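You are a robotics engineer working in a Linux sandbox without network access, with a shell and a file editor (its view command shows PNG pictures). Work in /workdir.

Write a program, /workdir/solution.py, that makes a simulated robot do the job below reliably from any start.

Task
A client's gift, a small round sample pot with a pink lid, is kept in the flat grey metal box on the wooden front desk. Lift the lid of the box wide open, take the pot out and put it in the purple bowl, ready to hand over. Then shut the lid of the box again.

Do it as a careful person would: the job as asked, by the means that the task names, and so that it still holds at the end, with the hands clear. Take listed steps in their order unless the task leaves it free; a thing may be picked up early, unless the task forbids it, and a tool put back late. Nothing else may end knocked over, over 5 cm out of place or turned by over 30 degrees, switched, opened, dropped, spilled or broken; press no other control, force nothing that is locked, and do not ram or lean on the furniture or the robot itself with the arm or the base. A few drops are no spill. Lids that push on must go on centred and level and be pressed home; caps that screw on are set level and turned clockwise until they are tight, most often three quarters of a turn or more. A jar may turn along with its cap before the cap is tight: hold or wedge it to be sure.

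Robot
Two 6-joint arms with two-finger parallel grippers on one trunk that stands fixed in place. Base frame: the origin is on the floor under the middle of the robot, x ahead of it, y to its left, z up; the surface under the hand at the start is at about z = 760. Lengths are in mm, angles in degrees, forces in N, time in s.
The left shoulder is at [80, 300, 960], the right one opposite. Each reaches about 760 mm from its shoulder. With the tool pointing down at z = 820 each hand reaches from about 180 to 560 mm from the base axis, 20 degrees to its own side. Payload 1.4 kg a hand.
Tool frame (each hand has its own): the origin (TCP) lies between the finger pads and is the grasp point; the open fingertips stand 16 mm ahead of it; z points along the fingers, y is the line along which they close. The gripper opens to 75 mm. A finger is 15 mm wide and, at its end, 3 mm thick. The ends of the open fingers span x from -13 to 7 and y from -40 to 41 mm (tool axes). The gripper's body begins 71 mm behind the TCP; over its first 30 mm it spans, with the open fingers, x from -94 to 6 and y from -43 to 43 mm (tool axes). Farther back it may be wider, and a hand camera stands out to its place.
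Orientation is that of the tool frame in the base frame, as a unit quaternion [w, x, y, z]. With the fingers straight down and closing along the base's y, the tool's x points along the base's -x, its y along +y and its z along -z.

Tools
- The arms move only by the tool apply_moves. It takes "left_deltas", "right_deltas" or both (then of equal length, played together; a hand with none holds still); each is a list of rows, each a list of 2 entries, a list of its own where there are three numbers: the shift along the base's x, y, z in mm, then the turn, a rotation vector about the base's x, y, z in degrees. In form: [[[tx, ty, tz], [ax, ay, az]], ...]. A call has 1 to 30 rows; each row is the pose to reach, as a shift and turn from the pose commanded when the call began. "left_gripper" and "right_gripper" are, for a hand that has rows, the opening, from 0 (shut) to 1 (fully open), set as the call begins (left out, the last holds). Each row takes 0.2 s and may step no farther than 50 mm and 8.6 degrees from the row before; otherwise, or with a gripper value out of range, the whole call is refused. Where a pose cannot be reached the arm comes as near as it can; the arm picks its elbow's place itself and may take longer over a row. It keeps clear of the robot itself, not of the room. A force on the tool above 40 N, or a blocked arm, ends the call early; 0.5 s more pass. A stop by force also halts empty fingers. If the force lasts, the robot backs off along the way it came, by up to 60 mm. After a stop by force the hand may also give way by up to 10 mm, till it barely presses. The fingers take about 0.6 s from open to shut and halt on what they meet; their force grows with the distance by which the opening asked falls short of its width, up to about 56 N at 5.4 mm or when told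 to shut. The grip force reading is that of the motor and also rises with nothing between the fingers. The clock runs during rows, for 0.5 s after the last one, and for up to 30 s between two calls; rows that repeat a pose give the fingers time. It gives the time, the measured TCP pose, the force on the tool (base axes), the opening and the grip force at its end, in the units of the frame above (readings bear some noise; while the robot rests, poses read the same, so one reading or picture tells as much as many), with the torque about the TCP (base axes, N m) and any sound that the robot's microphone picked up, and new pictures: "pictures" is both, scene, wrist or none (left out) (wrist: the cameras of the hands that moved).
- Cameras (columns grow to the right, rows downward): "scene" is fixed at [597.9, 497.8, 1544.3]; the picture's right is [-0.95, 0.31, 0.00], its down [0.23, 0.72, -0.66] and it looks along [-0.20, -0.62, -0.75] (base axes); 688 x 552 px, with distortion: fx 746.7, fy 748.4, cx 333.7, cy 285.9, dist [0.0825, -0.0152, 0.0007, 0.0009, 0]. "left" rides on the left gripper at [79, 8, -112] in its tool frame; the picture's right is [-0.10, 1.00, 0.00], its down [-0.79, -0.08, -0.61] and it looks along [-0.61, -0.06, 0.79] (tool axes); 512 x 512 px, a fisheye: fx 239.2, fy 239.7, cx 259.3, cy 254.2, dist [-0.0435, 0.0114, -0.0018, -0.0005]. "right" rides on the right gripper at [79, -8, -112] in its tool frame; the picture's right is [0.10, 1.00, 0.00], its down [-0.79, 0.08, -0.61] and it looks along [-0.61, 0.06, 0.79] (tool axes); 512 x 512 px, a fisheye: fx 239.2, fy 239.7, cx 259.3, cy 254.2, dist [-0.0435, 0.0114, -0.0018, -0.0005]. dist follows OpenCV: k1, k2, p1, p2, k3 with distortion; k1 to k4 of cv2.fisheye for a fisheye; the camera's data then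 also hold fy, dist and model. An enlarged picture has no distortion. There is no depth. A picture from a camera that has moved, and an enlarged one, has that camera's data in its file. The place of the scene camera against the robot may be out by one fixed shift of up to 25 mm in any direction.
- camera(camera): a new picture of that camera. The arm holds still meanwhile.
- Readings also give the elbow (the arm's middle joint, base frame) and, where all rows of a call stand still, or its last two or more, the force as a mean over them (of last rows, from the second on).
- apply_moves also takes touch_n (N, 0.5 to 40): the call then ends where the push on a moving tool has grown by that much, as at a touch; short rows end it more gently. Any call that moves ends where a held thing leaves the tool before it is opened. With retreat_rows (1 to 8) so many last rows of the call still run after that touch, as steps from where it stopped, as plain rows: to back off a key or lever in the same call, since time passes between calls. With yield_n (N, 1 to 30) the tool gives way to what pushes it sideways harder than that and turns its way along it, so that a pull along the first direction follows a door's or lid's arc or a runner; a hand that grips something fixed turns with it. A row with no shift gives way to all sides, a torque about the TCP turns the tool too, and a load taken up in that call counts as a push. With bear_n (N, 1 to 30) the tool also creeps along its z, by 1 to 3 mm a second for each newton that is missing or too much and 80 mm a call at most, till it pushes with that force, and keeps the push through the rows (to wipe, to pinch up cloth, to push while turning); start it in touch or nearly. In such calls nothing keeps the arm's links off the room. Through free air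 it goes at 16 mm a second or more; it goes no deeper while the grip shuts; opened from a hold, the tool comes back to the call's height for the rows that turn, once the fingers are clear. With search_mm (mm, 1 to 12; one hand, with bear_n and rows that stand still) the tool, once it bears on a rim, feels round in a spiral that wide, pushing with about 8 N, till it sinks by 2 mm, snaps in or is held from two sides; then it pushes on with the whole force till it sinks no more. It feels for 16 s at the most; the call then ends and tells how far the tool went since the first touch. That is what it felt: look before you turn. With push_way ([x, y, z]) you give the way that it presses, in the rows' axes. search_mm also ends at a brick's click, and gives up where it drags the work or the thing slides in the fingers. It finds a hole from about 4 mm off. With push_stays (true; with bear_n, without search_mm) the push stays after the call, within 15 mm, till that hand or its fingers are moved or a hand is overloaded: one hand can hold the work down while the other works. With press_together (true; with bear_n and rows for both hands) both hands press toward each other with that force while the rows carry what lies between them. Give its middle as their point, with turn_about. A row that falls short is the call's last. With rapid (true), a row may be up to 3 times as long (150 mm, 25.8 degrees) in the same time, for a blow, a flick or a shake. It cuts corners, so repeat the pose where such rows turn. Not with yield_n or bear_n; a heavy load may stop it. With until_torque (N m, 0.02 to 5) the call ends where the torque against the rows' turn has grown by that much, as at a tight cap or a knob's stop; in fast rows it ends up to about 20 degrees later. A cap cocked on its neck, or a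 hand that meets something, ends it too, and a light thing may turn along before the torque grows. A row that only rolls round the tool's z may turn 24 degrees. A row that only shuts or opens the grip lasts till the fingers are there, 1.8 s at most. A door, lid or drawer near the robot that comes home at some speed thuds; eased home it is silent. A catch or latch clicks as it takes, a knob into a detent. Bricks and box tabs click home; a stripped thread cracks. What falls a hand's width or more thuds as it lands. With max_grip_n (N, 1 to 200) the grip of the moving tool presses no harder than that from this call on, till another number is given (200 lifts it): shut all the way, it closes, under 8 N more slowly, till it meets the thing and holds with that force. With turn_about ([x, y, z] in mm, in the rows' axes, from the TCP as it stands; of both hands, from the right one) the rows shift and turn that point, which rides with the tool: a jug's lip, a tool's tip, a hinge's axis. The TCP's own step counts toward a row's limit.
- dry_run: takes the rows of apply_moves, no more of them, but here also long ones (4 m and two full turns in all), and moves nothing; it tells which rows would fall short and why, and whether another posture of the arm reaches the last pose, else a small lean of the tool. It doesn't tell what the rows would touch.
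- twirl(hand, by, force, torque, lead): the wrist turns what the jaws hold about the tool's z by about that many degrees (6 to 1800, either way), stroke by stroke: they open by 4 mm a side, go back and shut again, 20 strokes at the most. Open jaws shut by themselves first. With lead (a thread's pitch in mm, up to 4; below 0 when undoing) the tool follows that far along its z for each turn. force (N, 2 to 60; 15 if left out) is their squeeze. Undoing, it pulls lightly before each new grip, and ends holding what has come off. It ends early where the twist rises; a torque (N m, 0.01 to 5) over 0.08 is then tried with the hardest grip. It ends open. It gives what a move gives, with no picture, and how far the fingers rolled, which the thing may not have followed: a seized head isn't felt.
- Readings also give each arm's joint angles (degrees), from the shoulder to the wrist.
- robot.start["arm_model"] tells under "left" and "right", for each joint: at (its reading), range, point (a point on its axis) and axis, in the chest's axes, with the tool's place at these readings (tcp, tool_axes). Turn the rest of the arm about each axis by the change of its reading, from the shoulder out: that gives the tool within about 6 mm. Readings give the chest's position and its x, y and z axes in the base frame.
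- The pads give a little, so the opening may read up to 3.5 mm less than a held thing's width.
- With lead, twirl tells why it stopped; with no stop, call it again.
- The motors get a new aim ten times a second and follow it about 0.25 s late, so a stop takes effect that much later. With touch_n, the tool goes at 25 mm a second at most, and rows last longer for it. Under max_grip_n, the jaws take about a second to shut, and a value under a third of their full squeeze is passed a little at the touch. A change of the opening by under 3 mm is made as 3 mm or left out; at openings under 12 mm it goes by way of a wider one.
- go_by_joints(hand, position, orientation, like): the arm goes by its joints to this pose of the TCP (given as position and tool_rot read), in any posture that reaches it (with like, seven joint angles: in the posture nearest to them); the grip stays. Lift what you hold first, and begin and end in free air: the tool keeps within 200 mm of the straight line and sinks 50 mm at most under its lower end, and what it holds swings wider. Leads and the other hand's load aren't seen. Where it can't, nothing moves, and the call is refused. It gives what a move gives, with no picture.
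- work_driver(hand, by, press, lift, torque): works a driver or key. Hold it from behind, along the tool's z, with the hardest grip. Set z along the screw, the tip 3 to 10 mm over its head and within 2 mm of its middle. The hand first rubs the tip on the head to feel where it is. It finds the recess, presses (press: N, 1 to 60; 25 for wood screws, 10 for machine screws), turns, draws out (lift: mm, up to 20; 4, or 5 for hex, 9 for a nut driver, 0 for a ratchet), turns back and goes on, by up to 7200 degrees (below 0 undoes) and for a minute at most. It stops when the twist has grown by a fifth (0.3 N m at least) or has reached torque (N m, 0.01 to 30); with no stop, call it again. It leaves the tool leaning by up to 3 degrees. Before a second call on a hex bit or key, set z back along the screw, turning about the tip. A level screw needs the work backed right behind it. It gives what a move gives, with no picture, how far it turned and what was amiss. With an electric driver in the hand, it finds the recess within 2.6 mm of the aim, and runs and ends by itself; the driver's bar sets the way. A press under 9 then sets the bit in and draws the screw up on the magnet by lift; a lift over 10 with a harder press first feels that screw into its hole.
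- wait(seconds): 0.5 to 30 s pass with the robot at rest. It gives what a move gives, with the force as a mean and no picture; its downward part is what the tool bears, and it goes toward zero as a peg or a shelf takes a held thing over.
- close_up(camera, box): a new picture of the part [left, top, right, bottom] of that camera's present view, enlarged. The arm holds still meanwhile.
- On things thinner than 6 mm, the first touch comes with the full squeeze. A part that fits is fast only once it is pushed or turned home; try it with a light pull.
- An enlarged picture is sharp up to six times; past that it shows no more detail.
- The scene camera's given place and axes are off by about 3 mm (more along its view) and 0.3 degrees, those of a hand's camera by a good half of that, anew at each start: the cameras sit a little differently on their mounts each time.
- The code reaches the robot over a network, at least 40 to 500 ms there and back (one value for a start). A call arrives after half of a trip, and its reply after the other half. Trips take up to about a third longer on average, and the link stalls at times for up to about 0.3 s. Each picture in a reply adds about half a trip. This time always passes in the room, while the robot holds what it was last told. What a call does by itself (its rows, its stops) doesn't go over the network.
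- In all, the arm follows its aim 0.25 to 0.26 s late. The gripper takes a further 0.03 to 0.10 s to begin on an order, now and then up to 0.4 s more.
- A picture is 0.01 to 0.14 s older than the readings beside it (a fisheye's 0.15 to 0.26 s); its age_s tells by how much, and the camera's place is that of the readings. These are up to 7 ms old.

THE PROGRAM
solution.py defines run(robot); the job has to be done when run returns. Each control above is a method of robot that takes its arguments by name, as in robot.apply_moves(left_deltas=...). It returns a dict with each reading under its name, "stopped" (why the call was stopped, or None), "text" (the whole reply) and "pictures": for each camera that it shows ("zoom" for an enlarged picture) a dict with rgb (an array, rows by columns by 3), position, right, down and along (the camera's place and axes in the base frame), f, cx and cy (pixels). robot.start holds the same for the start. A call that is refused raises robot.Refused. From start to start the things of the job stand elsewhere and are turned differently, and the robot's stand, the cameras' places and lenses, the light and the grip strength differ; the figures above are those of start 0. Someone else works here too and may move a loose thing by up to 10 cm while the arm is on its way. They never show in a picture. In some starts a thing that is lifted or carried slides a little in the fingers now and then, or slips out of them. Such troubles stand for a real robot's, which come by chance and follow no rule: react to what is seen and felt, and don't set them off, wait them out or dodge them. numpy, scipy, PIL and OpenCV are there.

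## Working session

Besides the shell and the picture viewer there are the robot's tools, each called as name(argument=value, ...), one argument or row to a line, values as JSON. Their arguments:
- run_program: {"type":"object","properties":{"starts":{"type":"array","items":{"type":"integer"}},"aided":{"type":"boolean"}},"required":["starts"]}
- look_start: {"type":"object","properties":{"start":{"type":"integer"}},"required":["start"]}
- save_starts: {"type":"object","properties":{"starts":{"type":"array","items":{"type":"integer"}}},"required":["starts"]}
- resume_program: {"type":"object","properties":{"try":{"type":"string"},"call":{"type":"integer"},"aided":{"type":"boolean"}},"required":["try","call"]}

Start 0 reads:
clock: 0.0
left_position: [394.0, 299.9, 892.9]
left_tool_rot: [-0.007, 0.005, 1.0, 0.004]
left_wrist_force: [-0.1, 0.5, 0.6]
left_wrist_torque: [0.06, 0.0, -0.01]
left_finger_gap: 75.0
left_gripper_force: 0.1
left_joint angles: [0.3, 26.3, 0.0, 92.1, 62.3, 90.5, -0.3]
left_elbow: [196.9, 298.9, 1197.0]
right_position: [396.7, -302.6, 884.2]
right_tool_rot: [-0.001, -0.001, 1.0, -0.003]
right_wrist_force: [-0.8, -0.2, 0.6]
right_wrist_torque: [0.0, 0.01, -0.01]
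right_finger_gap: 75.0
right_gripper_force: 0.1
right_joint angles: [-0.2, 26.9, 0.0, 93.3, 59.9, 90.4, -0.3]
right_elbow: [199.0, -301.2, 1195.8]
chest position: [-0.1, -0.1, 960.1]
chest axes: [[1.0, 0.0, 0.0], [0.0, 1.0, 0.0], [0.0, 0.0, 1.0]]
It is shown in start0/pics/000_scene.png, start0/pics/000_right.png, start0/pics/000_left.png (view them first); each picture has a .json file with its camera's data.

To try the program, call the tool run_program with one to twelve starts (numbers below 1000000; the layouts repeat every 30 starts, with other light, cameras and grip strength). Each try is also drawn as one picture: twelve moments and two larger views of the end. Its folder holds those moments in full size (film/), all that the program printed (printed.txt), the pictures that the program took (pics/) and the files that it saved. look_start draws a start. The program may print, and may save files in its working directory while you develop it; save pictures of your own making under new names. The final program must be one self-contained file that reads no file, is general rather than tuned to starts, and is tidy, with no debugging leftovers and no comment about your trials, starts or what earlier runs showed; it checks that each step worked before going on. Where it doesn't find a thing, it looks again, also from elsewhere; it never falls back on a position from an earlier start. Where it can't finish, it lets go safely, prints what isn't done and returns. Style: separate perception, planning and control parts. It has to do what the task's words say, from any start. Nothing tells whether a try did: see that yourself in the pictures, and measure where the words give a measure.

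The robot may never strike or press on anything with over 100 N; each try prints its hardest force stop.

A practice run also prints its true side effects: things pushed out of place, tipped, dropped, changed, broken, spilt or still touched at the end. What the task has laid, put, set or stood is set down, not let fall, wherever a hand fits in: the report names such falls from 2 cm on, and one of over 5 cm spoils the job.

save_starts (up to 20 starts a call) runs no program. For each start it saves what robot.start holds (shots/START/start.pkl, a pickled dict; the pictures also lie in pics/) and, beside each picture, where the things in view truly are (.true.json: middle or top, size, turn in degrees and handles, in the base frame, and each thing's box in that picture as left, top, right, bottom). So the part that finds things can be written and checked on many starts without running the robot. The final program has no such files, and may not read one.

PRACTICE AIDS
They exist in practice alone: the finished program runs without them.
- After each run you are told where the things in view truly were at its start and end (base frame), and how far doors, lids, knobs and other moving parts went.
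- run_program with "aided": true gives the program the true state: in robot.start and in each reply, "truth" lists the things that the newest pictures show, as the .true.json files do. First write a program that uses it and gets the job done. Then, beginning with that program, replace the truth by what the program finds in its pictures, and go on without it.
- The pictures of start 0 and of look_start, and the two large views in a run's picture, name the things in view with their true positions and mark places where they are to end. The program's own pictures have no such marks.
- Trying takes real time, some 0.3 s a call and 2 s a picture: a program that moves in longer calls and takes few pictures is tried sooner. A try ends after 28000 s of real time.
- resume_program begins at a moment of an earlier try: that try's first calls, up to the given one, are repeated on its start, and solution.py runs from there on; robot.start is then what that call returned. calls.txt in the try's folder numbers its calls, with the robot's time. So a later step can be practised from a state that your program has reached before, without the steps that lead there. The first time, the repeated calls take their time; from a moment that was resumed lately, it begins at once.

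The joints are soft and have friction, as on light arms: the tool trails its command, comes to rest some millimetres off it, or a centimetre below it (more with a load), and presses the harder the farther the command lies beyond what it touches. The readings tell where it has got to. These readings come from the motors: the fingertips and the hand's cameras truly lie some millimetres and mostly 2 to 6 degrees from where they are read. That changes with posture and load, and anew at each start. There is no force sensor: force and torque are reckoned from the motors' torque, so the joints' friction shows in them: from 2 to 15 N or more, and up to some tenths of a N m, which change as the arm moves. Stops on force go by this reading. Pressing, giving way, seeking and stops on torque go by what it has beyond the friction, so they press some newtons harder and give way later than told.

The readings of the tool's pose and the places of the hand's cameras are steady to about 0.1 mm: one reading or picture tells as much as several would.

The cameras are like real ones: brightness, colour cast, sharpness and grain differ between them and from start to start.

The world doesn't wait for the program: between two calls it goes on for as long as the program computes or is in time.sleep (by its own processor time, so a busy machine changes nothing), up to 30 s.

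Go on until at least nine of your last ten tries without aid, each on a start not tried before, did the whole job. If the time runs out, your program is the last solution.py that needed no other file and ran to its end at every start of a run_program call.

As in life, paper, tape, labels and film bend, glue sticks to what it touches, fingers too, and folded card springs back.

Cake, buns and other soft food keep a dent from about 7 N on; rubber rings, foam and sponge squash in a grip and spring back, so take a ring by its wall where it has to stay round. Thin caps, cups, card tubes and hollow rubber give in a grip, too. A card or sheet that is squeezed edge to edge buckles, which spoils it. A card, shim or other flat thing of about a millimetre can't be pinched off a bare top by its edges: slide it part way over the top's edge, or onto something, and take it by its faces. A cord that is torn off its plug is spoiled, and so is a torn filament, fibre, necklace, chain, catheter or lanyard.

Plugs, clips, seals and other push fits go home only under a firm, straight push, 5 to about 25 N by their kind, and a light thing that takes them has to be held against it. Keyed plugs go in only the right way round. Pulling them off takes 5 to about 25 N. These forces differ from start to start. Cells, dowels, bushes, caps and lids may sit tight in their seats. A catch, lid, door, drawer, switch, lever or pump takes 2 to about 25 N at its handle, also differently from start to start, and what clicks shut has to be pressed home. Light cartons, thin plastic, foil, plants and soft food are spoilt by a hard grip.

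```bash
cd /workdir; ls -laR . | head -50; cat start0/pics/*.json; nproc; free -g; python3 -c "import cv2, scipy, numpy; print(cv2.__version__, scipy.__version__, numpy.__version__)"; pip list 2>/dev/null
```

```text
.:
total 16
drwxr-xr-x  4 agent agent 4096 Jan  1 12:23 .
drwxr-xr-x 22 root  root  4096 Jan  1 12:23 ..
drwxr-xr-x  2 agent agent 4096 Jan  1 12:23 pics
drwxr-xr-x  3 agent agent 4096 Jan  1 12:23 start0

./pics:
total 8
drwxr-xr-x 2 agent agent 4096 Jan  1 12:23 .
drwxr-xr-x 4 agent agent 4096 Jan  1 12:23 ..

./start0:
total 12
drwxr-xr-x 3 agent agent 4096 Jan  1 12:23 .
drwxr-xr-x 4 agent agent 4096 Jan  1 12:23 ..
drwxr-xr-x 2 agent agent 4096 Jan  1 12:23 pics

./start0/pics:
total 1420
drwxr-xr-x 2 agent agent   4096 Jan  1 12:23 .
drwxr-xr-x 3 agent agent   4096 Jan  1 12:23 ..
-rw-r--r-- 1 agent agent    272 Jan  1  1970 000_left.json
-rw-r--r-- 1 agent agent 399239 Jan  1  1970 000_left.png
-rw-r--r-- 1 agent agent    274 Jan  1  1970 000_right.json
-rw-r--r-- 1 agent agent 403624 Jan  1  1970 000_right.png
-rw-r--r-- 1 agent agent    274 Jan  1  1970 000_scene.json
-rw-r--r-- 1 agent agent 623543 Jan  1  1970 000_scene.png
{"position": [315.8, 307.6, 1006.5], "right": [0.1085, 0.9941, 0.0078], "down": [0.794, -0.0913, 0.6009], "along": [0.598, -0.0591, -0.7992], "f": 239.2, "cx": 259.3, "cy": 254.2, "fy": 239.7, "dist": [-0.0435, 0.0114, -0.0018, -0.0005], "model": "fisheye", "age_s": 0.21}{"position": [318.3, -309.9, 997.1], "right": [-0.0982, 0.9951, -0.0059], "down": [0.7879, 0.0814, 0.6104], "along": [0.608, 0.0553, -0.7921], "f": 239.2, "cx": 259.3, "cy": 254.2, "fy": 239.7, "dist": [-0.0435, 0.0114, -0.0018, -0.0005], "model": "fisheye", "age_s": 0.206}{"position": [597.9, 497.8, 1544.3], "right": [-0.9509, 0.3094, 0.0], "down": [0.2332, 0.7168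, -0.6571], "along": [-0.2033, -0.6249, -0.7538], "f": 746.7, "cx": 333.7, "cy": 285.9, "fy": 748.4, "dist": [0.0825, -0.0152, 0.0007, 0.0009, 0], "model": "radial", "age_s": 0.104}2
               total        used        free      shared  buff/cache   available
Mem:               3           0           3           0           0           3
Swap:              0           0           0
4.12.0 1.16.1 2.3.5
```

View /workdir/start0/pics/000_scene.png

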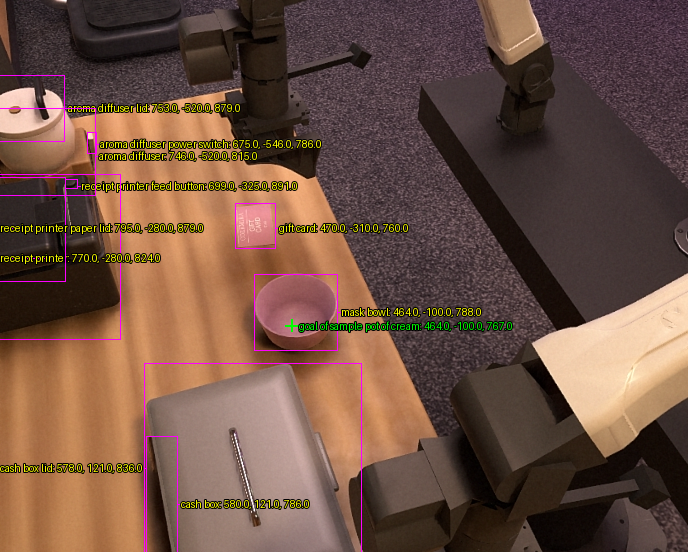

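View /workdir/start0/pics/000_right.png

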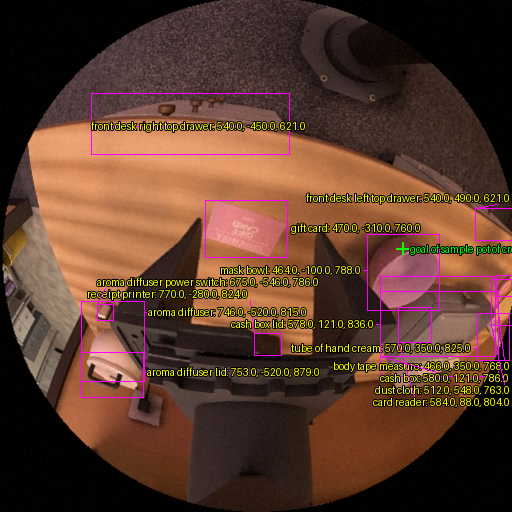

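View /workdir/start0/pics/000_left.png

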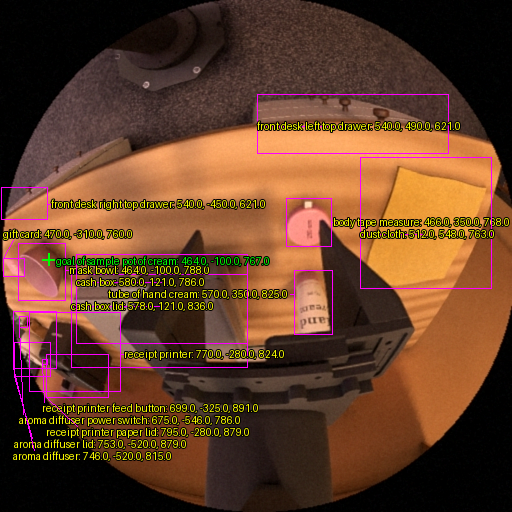

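save_starts(
  starts=[0,1,2,3,4,5,6,7,8,9,10,11,12,13,14,15,16,17,18,19],
)

```text
shots/0: start.pkl, pics/000_scene.true.json, pics/000_right.true.json, pics/000_left.true.json
shots/1: start.pkl, pics/000_scene.true.json, pics/000_right.true.json, pics/000_left.true.json
shots/2: start.pkl, pics/000_scene.true.json, pics/000_right.true.json, pics/000_left.true.json
shots/3: start.pkl, pics/000_scene.true.json, pics/000_right.true.json, pics/000_left.true.json
shots/4: start.pkl, pics/000_scene.true.json, pics/000_right.true.json, pics/000_left.true.json
shots/5: start.pkl, pics/000_scene.true.json, pics/000_right.true.json, pics/000_left.true.json
shots/6: start.pkl, pics/000_scene.true.json, pics/000_right.true.json, pics/000_left.true.json
shots/7: start.pkl, pics/000_scene.true.json, pics/000_right.true.json, pics/000_left.true.json
shots/8: start.pkl, pics/000_scene.true.json, pics/000_right.true.json, pics/000_left.true.json
shots/9: start.pkl, pics/000_scene.true.json, pics/000_right.true.json, pics/000_left.true.json
shots/10: start.pkl, pics/000_scene.true.json, pics/000_right.true.json, pics/000_left.true.json
shots/11: start.pkl, pics/000_scene.true.json, pics/000_right.true.json, pics/000_left.true.json
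shots/12: start.pkl, pics/000_scene.true.json, pics/000_right.true.json, pics/000_left.true.json
shots/13: start.pkl, pics/000_scene.true.json, pics/000_right.true.json, pics/000_left.true.json
shots/14: start.pkl, pics/000_scene.true.json, pics/000_right.true.json, pics/000_left.true.json
shots/15: start.pkl, pics/000_scene.true.json, pics/000_right.true.json, pics/000_left.true.json
shots/16: start.pkl, pics/000_scene.true.json, pics/000_right.true.json, pics/000_left.true.json
shots/17: start.pkl, pics/000_scene.true.json, pics/000_right.true.json, pics/000_left.true.json
shots/18: start.pkl, pics/000_scene.true.json, pics/000_right.true.json, pics/000_left.true.json
shots/19: start.pkl, pics/000_scene.true.json, pics/000_right.true.json, pics/000_left.true.json
```

```bash
cd /workdir; ls -R shots | head -40; ls pics | head
```

```text
shots:
0
1
10
11
12
13
14
15
16
17
18
19
2
3
4
5
6
7
8
9

shots/0:
pics
start.pkl

shots/0/pics:
000_left.json
000_left.png
000_left.true.json
000_right.json
000_right.png
000_right.true.json
000_scene.json
000_scene.png
000_scene.true.json

shots/1:
pics
start.pkl
```

```bash
cd /workdir; cat shots/0/pics/000_scene.true.json; echo; cat shots/0/pics/000_left.true.json; echo; python3 -c "
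import pickle
d=pickle.load(open('shots/0/start.pkl','rb'))
for k,v in d.items():
    if k=='pictures':
        for c,p in v.items(): print(c,{a:(b if a!='rgb' else b.shape) for a,b in p.items()})
    else: print(k,':',v)
"
```

```text
{"time_s": 0.0, "things": [{"name": "cash box lid", "centre": [578.0, 121.0, 836.0], "handles": [[493.0, 121.0, 820.0]], "moves": "turns", "axis": [0.0, 1.0, 0.0], "pivot": [666.0, 121.0, 814.0], "now": -0.0, "shut_open": [0.0, 105.0], "box": [144, 363, 361, 574]}, {"name": "mask bowl", "centre": [464.0, -100.0, 788.0], "size": [104.0, 101.0, 56.0], "yaw": -77.0, "tilt": 0, "foot_top_z": [760.0, 816.0], "box": [254, 274, 337, 350]}, {"name": "gift card", "centre": [470.0, -310.0, 760.0], "size": [86.0, 54.0, 1.0], "yaw": -100.0, "tilt": 0, "foot_top_z": [760.0, 761.0], "box": [235, 203, 275, 248]}, {"name": "body tape measure", "centre": [466.0, 350.0, 768.0], "size": [61.0, 54.0, 16.0], "yaw": -180.0, "tilt": 0, "foot_top_z": [760.0, 776.0]}, {"name": "tube of hand cream", "centre": [570.0, 350.0, 825.0], "size": [54.0, 38.0, 130.0], "yaw": -100.0, "tilt": 0, "foot_top_z": [760.0, 890.0]}, {"name": "cash box", "centre": [580.0, 121.0, 786.0], "size": [250.0, 168.0, 53.0], "yaw": -90.0, "tilt": 0, "foot_top_z": [760.0, 813.0], "box": [146, 436, 177, 574]}, {"name": "receipt printer feed button", "centre": [699.0, -325.0, 891.0], "handles": [[699.0, -325.0, 893.0]], "moves": "slides", "axis": [0.0, 0.0, -1.0], "now": -0.0, "shut_open": [0.0, 2.0], "box": [65, 179, 77, 188]}, {"name": "dust cloth", "centre": [512.0, 548.0, 763.0], "corners": [[596.0, 440.0, 764.0], [619.0, 636.0, 764.0], [422.0, 660.0, 763.0], [399.0, 464.0, 764.0]], "top_z": 765.0, "own_corners": [[422.0, 660.0, 763.0], [399.0, 464.0, 764.0], [596.0, 440.0, 764.0], [619.0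, 636.0, 764.0]], "lies_open": 1.0}, {"name": "card reader", "centre": [584.0, 88.0, 804.0], "size": [80.0, 170.0, 53.0], "yaw": 180.0, "tilt": 2, "foot_top_z": [775.0, 834.0]}, {"name": "front desk right top drawer", "centre": [540.0, -450.0, 621.0], "handles": [[348.0, -450.0, 663.0]], "moves": "slides", "axis": [-1.0, 0.0, 0.0], "now": 0.0, "shut_open": [0.0, 343.0]}, {"name": "front desk left top drawer", "centre": [540.0, 490.0, 621.0], "handles": [[348.0, 490.0, 663.0]], "moves": "slides", "axis": [-1.0, 0.0, 0.0], "now": 0.0, "shut_open": [0.0, 343.0]}, {"name": "receipt printer", "centre": [770.0, -280.0, 824.0], "size": [140.0, 190.0, 129.0], "yaw": -90.0, "tilt": 0, "foot_top_z": [760.0, 889.0], "box": [-28, 174, 120, 339]}, {"name": "aroma diffuser power switch", "centre": [675.0, -546.0, 786.0], "handles": [[671.0, -546.0, 785.0]], "moves": "turns", "axis": [0.0, 1.0, 0.0], "pivot": [676.0, -546.0, 786.0], "now": -7.0, "shut_open": [-7.0, 7.0], "box": [87, 132, 96, 153]}, {"name": "receipt printer paper lid", "centre": [795.0, -280.0, 879.0], "handles": [[717.0, -268.0, 896.0]], "moves": "turns", "axis": [0.0, 1.0, 0.0], "pivot": [861.0, -280.0, 862.0], "now": -0.0, "shut_open": [0.0, 95.0], "box": [-28, 177, 65, 281]}, {"name": "aroma diffuser lid", "centre": [753.0, -520.0, 879.0], "handles": [[720.0, -520.0, 910.0]], "moves": "turns", "axis": [0.0, 1.0, 0.0], "pivot": [808.0, -520.0, 875.0], "now": -0.0, "shut_open": [0.0, 100.0], "box": [-24, 75, 64, 141]}, {"name": "aroma diffuser", "centre": [746.0, -520.0, 815.0], "size": [124.0, 132.0, 110.0], "yaw": -90.0, "tilt": 0, "foot_top_z": [760.0, 870.0], "box": [-12, 108, 95, 195]}]}
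{"time_s": 0.0, "things": [{"name": "cash box lid", "centre": [578.0, 121.0, 836.0], "handles": [[493.0, 121.0, 820.0]], "moves": "turns", "axis": [0.0, 1.0, 0.0], "pivot": [666.0, 121.0, 814.0], "now": -0.0, "shut_open": [0.0, 105.0], "box": [71, 274, 247, 367]}, {"name": "mask bowl", "centre": [464.0, -100.0, 788.0], "size": [104.0, 101.0, 56.0], "yaw": -77.0, "tilt": 0, "foot_top_z": [760.0, 816.0], "box": [18, 243, 65, 300]}, {"name": "gift card", "centre": [470.0, -310.0, 760.0], "size": [86.0, 54.0, 1.0], "yaw": -100.0, "tilt": 0, "foot_top_z": [760.0, 761.0], "box": [3, 258, 24, 276]}, {"name": "body tape measure", "centre": [466.0, 350.0, 768.0], "size": [61.0, 54.0, 16.0], "yaw": -180.0, "tilt": 0, "foot_top_z": [760.0, 776.0], "box": [286, 198, 331, 246]}, {"name": "tube of hand cream", "centre": [570.0, 350.0, 825.0], "size": [54.0, 38.0, 130.0], "yaw": -100.0, "tilt": 0, "foot_top_z": [760.0, 890.0], "box": [294, 270, 332, 334]}, {"name": "cash box", "centre": [580.0, 121.0, 786.0], "size": [250.0, 168.0, 53.0], "yaw": -90.0, "tilt": 0, "foot_top_z": [760.0, 813.0], "box": [76, 254, 247, 343]}, {"name": "receipt printer feed button", "centre": [699.0, -325.0, 891.0], "handles": [[699.0, -325.0, 893.0]], "moves": "slides", "axis": [0.0, 0.0, -1.0], "now": -0.0, "shut_open": [0.0, 2.0], "box": [42, 359, 47, 364]}, {"name": "dust cloth", "centre": [512.0, 548.0, 763.0], "corners": [[596.0, 440.0, 764.0], [619.0, 636.0, 764.0], [422.0, 660.0, 763.0], [399.0, 464.0, 764.0]], "top_z": 765.0, "own_corners": [[422.0, 660.0, 763.0], [399.0, 464.0, 764.0], [596.0, 440.0, 764.0], [619.0, 636.0, 764.0]], "lies_open": 1.0, "box": [360, 157, 491, 288]}, {"name": "card reader", "centre": [584.0, 88.0, 804.0], "size": [80.0, 170.0, 53.0], "yaw": 180.0, "tilt": 2, "foot_top_z":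 [775.0, 834.0]}, {"name": "front desk right top drawer", "centre": [540.0, -450.0, 621.0], "handles": [[348.0, -450.0, 663.0]], "moves": "slides", "axis": [-1.0, 0.0, 0.0], "now": 0.0, "shut_open": [0.0, 343.0], "box": [1, 187, 47, 219]}, {"name": "front desk left top drawer", "centre": [540.0, 490.0, 621.0], "handles": [[348.0, 490.0, 663.0]], "moves": "slides", "axis": [-1.0, 0.0, 0.0], "now": 0.0, "shut_open": [0.0, 343.0], "box": [257, 94, 448, 153]}, {"name": "receipt printer", "centre": [770.0, -280.0, 824.0], "size": [140.0, 190.0, 129.0], "yaw": -90.0, "tilt": 0, "foot_top_z": [760.0, 889.0], "box": [29, 312, 120, 391]}, {"name": "aroma diffuser power switch", "centre": [675.0, -546.0, 786.0], "handles": [[671.0, -546.0, 785.0]], "moves": "turns", "axis": [0.0, 1.0, 0.0], "pivot": [676.0, -546.0, 786.0], "now": -7.0, "shut_open": [-7.0, 7.0], "box": [19, 316, 27, 327]}, {"name": "receipt printer paper lid", "centre": [795.0, -280.0, 879.0], "handles": [[717.0, -268.0, 896.0]], "moves": "turns", "axis": [0.0, 1.0, 0.0], "pivot": [861.0, -280.0, 862.0], "now": -0.0, "shut_open": [0.0, 95.0], "box": [46, 354, 108, 397]}, {"name": "aroma diffuser lid", "centre": [753.0, -520.0, 879.0], "handles": [[720.0, -520.0, 910.0]], "moves": "turns", "axis": [0.0, 1.0, 0.0], "pivot": [808.0, -520.0, 875.0], "now": -0.0, "shut_open": [0.0, 100.0], "box": [14, 342, 50, 376]}, {"name": "aroma diffuser", "centre": [746.0, -520.0, 815.0], "size": [124.0, 132.0, 110.0], "yaw": -90.0, "tilt": 0, "foot_top_z": [760.0, 870.0], "box": [13, 311, 56, 368]}]}
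stopped : None
text : clock: 0.0
left_position: [394.0, 299.9, 892.9]
left_tool_rot: [-0.007, 0.005, 1.0, 0.004]
left_wrist_force: [-0.1, 0.5, 0.6]
left_wrist_torque: [0.06, 0.0, -0.01]
left_finger_gap: 75.0
left_gripper_force: 0.1
left_joint angles: [0.3, 26.3, 0.0, 92.1, 62.3, 90.5, -0.3]
left_elbow: [196.9, 298.9, 1197.0]
right_position: [396.7, -302.6, 884.2]
right_tool_rot: [-0.001, -0.001, 1.0, -0.003]
right_wrist_force: [-0.8, -0.2, 0.6]
right_wrist_torque: [0.0, 0.01, -0.01]
right_finger_gap: 75.0
right_gripper_force: 0.1
right_joint angles: [-0.2, 26.9, 0.0, 93.3, 59.9, 90.4, -0.3]
right_elbow: [199.0, -301.2, 1195.8]
chest position: [-0.1, -0.1, 960.1]
chest axes: [[1.0, 0.0, 0.0], [0.0, 1.0, 0.0], [0.0, 0.0, 1.0]]
clock : 0.0
left_position : [394.0, 299.9, 892.9]
left_tool_rot : [-0.007, 0.005, 1.0, 0.004]
left_wrist_force : [-0.1, 0.5, 0.6]
left_wrist_torque : [0.06, 0.0, -0.01]
left_finger_gap : 75.0
left_gripper_force : 0.1
left_joint angles : [0.3, 26.3, 0.0, 92.1, 62.3, 90.5, -0.3]
left_elbow : [196.9, 298.9, 1197.0]
right_position : [396.7, -302.6, 884.2]
right_tool_rot : [-0.001, -0.001, 1.0, -0.003]
right_wrist_force : [-0.8, -0.2, 0.6]
right_wrist_torque : [0.0, 0.01, -0.01]
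right_finger_gap : 75.0
right_gripper_force : 0.1
right_joint angles : [-0.2, 26.9, 0.0, 93.3, 59.9, 90.4, -0.3]
right_elbow : [199.0, -301.2, 1195.8]
chest position : [-0.1, -0.1, 960.1]
chest axes : [[1.0, 0.0, 0.0], [0.0, 1.0, 0.0], [0.0, 0.0, 1.0]]
scene {'position': array([ 597.9,  497.8, 1544.3]), 'right': array([-0.9509,  0.3094,  0.    ]), 'down': array([ 0.2332,  0.7168, -0.6571]), 'along': array([-0.2033, -0.6249, -0.7538]), 'f': 746.7, 'cx': 333.7, 'cy': 285.9, 'fy': 748.4, 'dist': array([ 0.0825, -0.0152,  0.0007,  0.0009,  0.    ]), 'model': 'radial', 'age_s': 0.104, 'rgb': (552, 688, 3)}
right {'position': array([ 318.3, -309.9,  997.1]), 'right': array([-0.0982,  0.9951, -0.0059]), 'down': array([0.7879, 0.0814, 0.6104]), 'along': array([ 0.608 ,  0.0553, -0.7921]), 'f': 239.2, 'cx': 259.3, 'cy': 254.2, 'fy': 239.7, 'dist': array([-0.0435,  0.0114, -0.0018, -0.0005]), 'model': 'fisheye', 'age_s': 0.206, 'rgb': (512, 512, 3)}
left {'position': array([ 315.8,  307.6, 1006.5]), 'right': array([0.1085, 0.9941, 0.0078]), 'down': array([ 0.794 , -0.0913,  0.6009]), 'along': array([ 0.598 , -0.0591, -0.7992]), 'f': 239.2, 'cx': 259.3, 'cy': 254.2, 'fy': 239.7, 'dist': array([-0.0435,  0.0114, -0.0018, -0.0005]), 'model': 'fisheye', 'age_s': 0.21, 'rgb': (512, 512, 3)}
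arm_model : {'left': {'at': [0.33, 26.33, 0.0, 92.13, 62.3, 90.51, -0.3], 'range': [[-148.0, 173.0], [-88.0, 118.0], [0.0, 0.0], [2.0, 175.0], [-88.0, 88.0], [2.0, 178.0], [-118.0, 118.0]], 'point': [[60.0, 300.0, -40.9], [80.0, 299.9, 0.0], [80.0, 299.9, 0.0], [197.1, 299.2, 236.6], [441.1, 297.8, 172.6], [479.6, 297.6, 98.1], [439.6, 298.1, 63.4]], 'axis': [[0.0, 0.0, -1.0], [0.0058, 1.0, 0.0], [0.0, 0.0, 0.0], [0.0058, 1.0, 0.0], [0.0058, 1.0, 0.0], [0.9999, -0.0058, -0.0131], [0.0131, -0.009, 0.9999]], 'slides': [False, False, False, False, False, False, False], 'tcp': [393.9, 299.8, -67.0], 'tool_axes': [[-0.9999, 0.0109, 0.0132], [0.0111, 0.9999, 0.0089], [-0.0131, 0.009, -0.9999]]}, 'right': {'at': [-0.23, 26.86, 0.0, 93.28, 59.93, 90.37, -0.28], 'range': [[-148.0, 173.0], [-88.0, 118.0], [0.0, 0.0], [2.0, 175.0], [-88.0, 88.0], [2.0, 178.0], [-118.0, 118.0]], 'point': [[60.0, -300.0, -40.9], [80.0, -300.1, 0.0], [80.0, -300.1, 0.0], [199.3, -300.5, 235.5], [441.3, -301.5, 164.4], [480.7, -301.7, 90.3], [441.1, -301.7, 55.1]], 'axis': [[0.0, 0.0, 1.0], [0.004, 1.0, 0.0], [0.0, 0.0, 0.0], [0.004, 1.0, 0.0], [0.004, 1.0, 0.0], [-1.0, 0.004, 0.0012], [-0.0012, -0.0064, -1.0]], 'slides': [False, False, False, False, False, False, False], 'tcp': [397.0, -302.6, -75.9], 'tool_axes': [[-1.0, -0.0009, 0.0012], [-0.0009, 1.0, -0.0064], [-0.0012, -0.0064, -1.0]]}}
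```

```bash
cd /workdir; mkdir -p dev; cat > dev/mont.py <<'E'
import sys,cv2,numpy as np
def mont(files,out,cols,scale=1.0,labels=None):
    ims=[]
    for i,f in enumerate(files):
        im=cv2.imread(f) if isinstance(f,str) else f
        if scale!=1: im=cv2.resize(im,None,fx=scale,fy=scale,interpolation=cv2.INTER_AREA if scale<1 else cv2.INTER_CUBIC)
        im=im.copy()
        if labels: cv2.putText(im,str(labels[i]),(5,20),0,0.7,(0,255,255),2)
        ims.append(im)
    h=max(i.shape[0] for i in ims); w=max(i.shape[1] for i in ims)
    rows=(len(ims)+cols-1)//cols
    M=np.zeros((rows*h,cols*w,3),np.uint8)
    for i,im in enumerate(ims):
        M[(i//cols)*h:(i//cols)*h+im.shape[0],(i%cols)*w:(i%cols)*w+im.shape[1]]=im
    cv2.imwrite(out,M)
E
python3 -c "
import sys; sys.path.insert(0,'dev')
from mont import *
mont([f'shots/{i}/pics/000_scene.png' for i in range(0,12)],'dev/m1.png',4,0.7,list(range(0,12)))
mont([f'shots/{i}/pics/000_scene.png' for i in range(12,20)],'dev/m2.png',4,0.7,list(range(12,20)))
"
```

```text
(no output)
```

View /workdir/dev/m1.png

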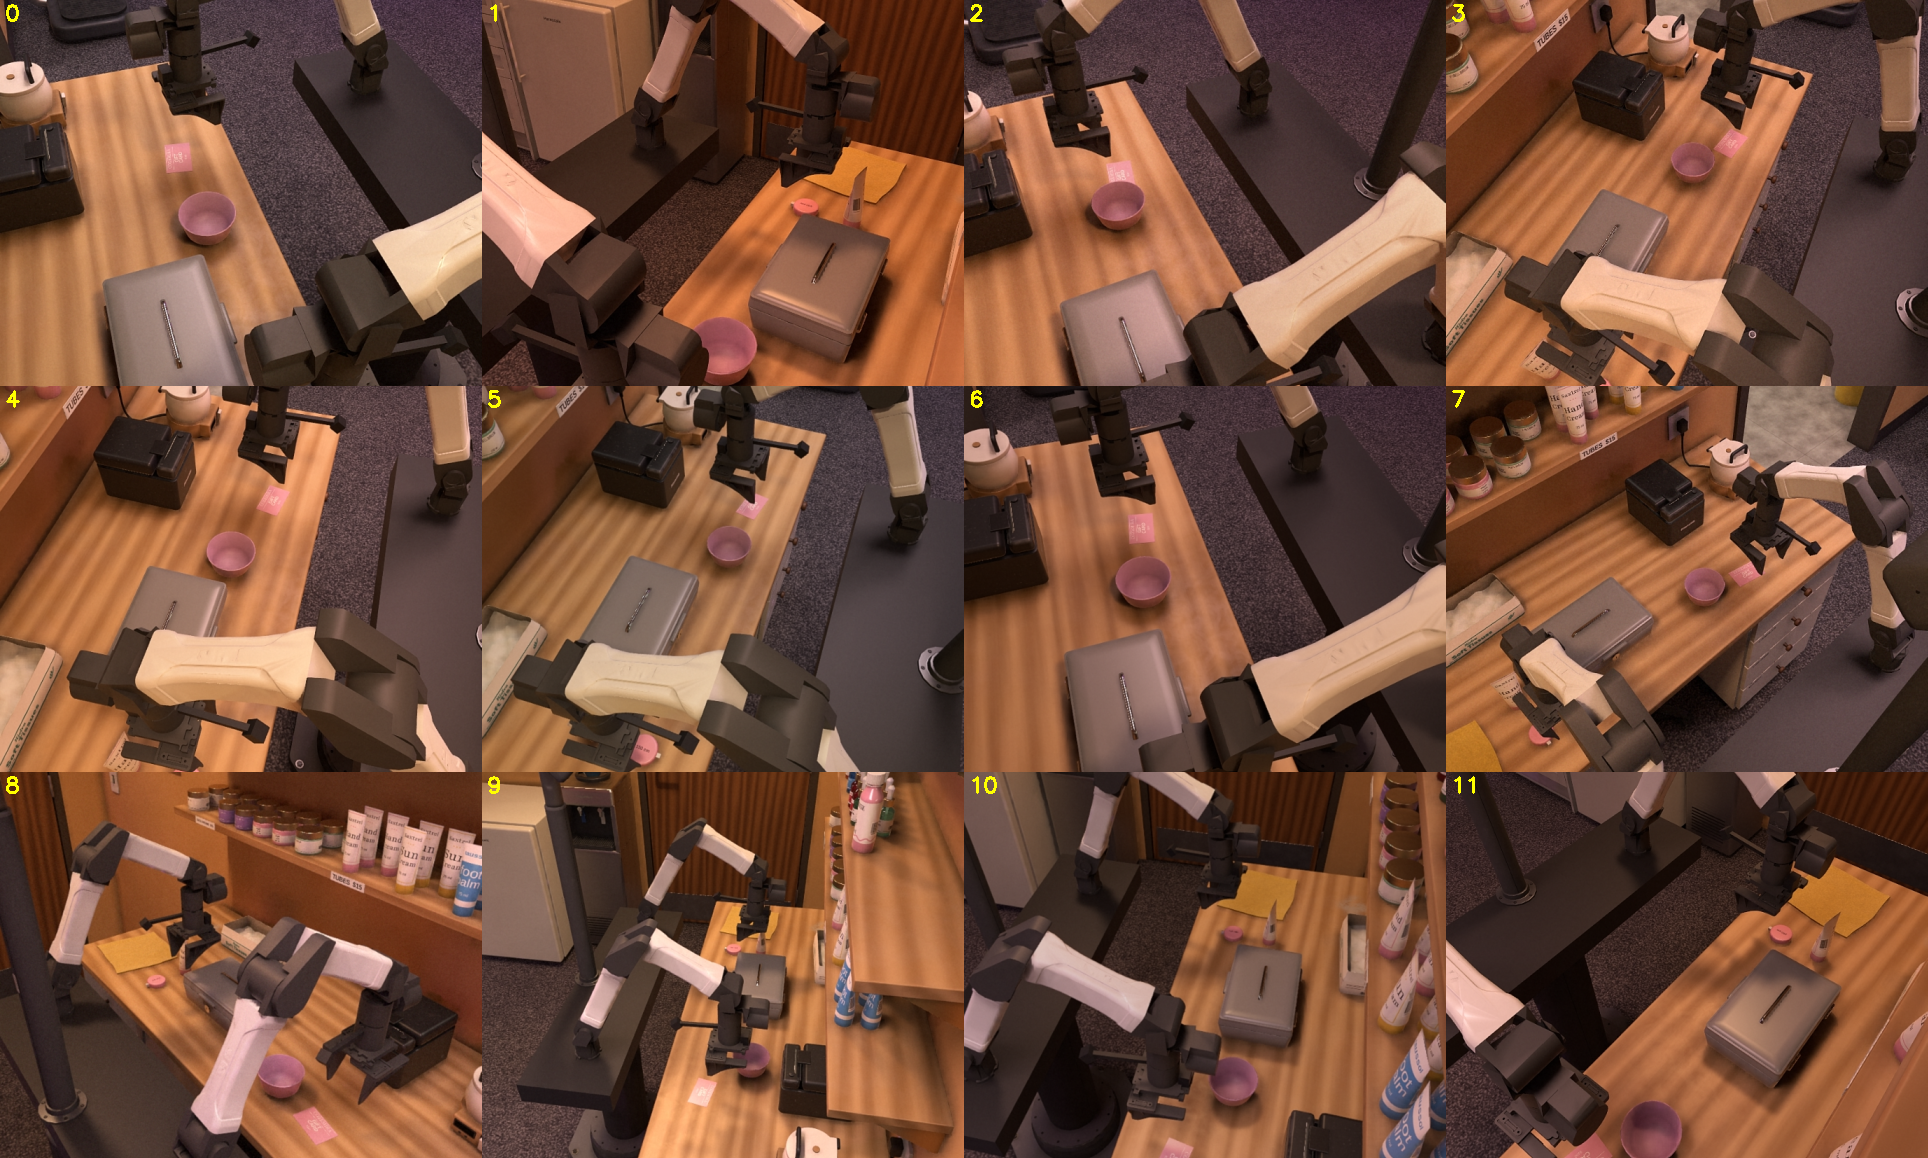

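View /workdir/dev/m2.png

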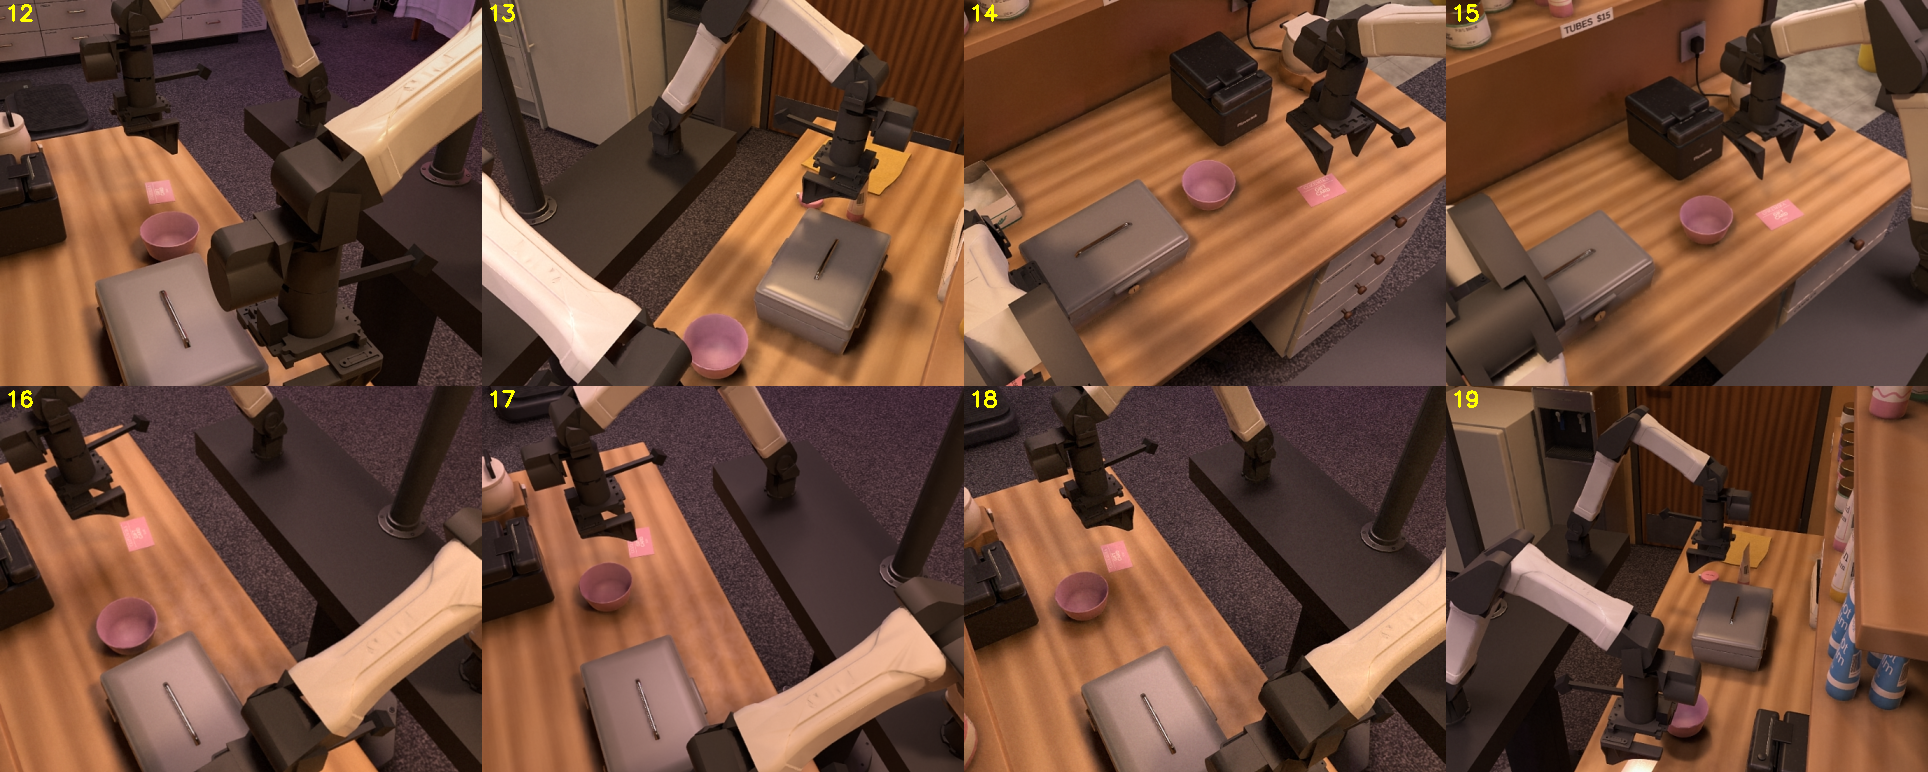

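```bash
cd /workdir; cat > dev/tab.py <<'E'
import json,pickle,numpy as np,glob,os,sys
for s in sorted(int(x) for x in os.listdir('shots')):
    T={}
    for c in ('scene','left','right'):
        for t in json.load(open(f'shots/{s}/pics/000_{c}.true.json'))['things']: T[t['name']]=t
    d=pickle.load(open(f'shots/{s}/start.pkl','rb'))
    l=T['cash box lid'];b=T['cash box'];w=T['mask bowl']
    print(s,'box',b['centre'],b['size'],b['yaw'],'lid',l['centre'],l['handles'],l['pivot'],l['axis'],l['shut_open'],'bowl',w['centre'],w['size'])
    print('    L',d['left_position'],'R',d['right_position'],'cam',d['scene']['position'],d['scene']['f'],d['scene']['rgb'].shape, d['left']['f'],d['left']['rgb'].shape)
    print('    ',{k:(v['centre'],v.get('yaw')) for k,v in T.items() if k in('card reader','tube of hand cream','sample pot of cream','receipt printer')})
    if s==0: allk=set()
    allk|=set(T)
print(allk)
E
python3 dev/tab.py
```

```text
0 box [580.0, 121.0, 786.0] [250.0, 168.0, 53.0] -90.0 lid [578.0, 121.0, 836.0] [[493.0, 121.0, 820.0]] [666.0, 121.0, 814.0] [0.0, 1.0, 0.0] [0.0, 105.0] bowl [464.0, -100.0, 788.0] [104.0, 101.0, 56.0]Traceback (most recent call last):
  File "/workdir/dev/tab.py", line 9, in <module>
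    print('    L',d['left_position'],'R',d['right_position'],'cam',d['scene']['position'],d['scene']['f'],d['scene']['rgb'].shape, d['left']['f'],d['left']['rgb'].shape)
                                                                   ~^^^^^^^^^
KeyError: 'scene'
```

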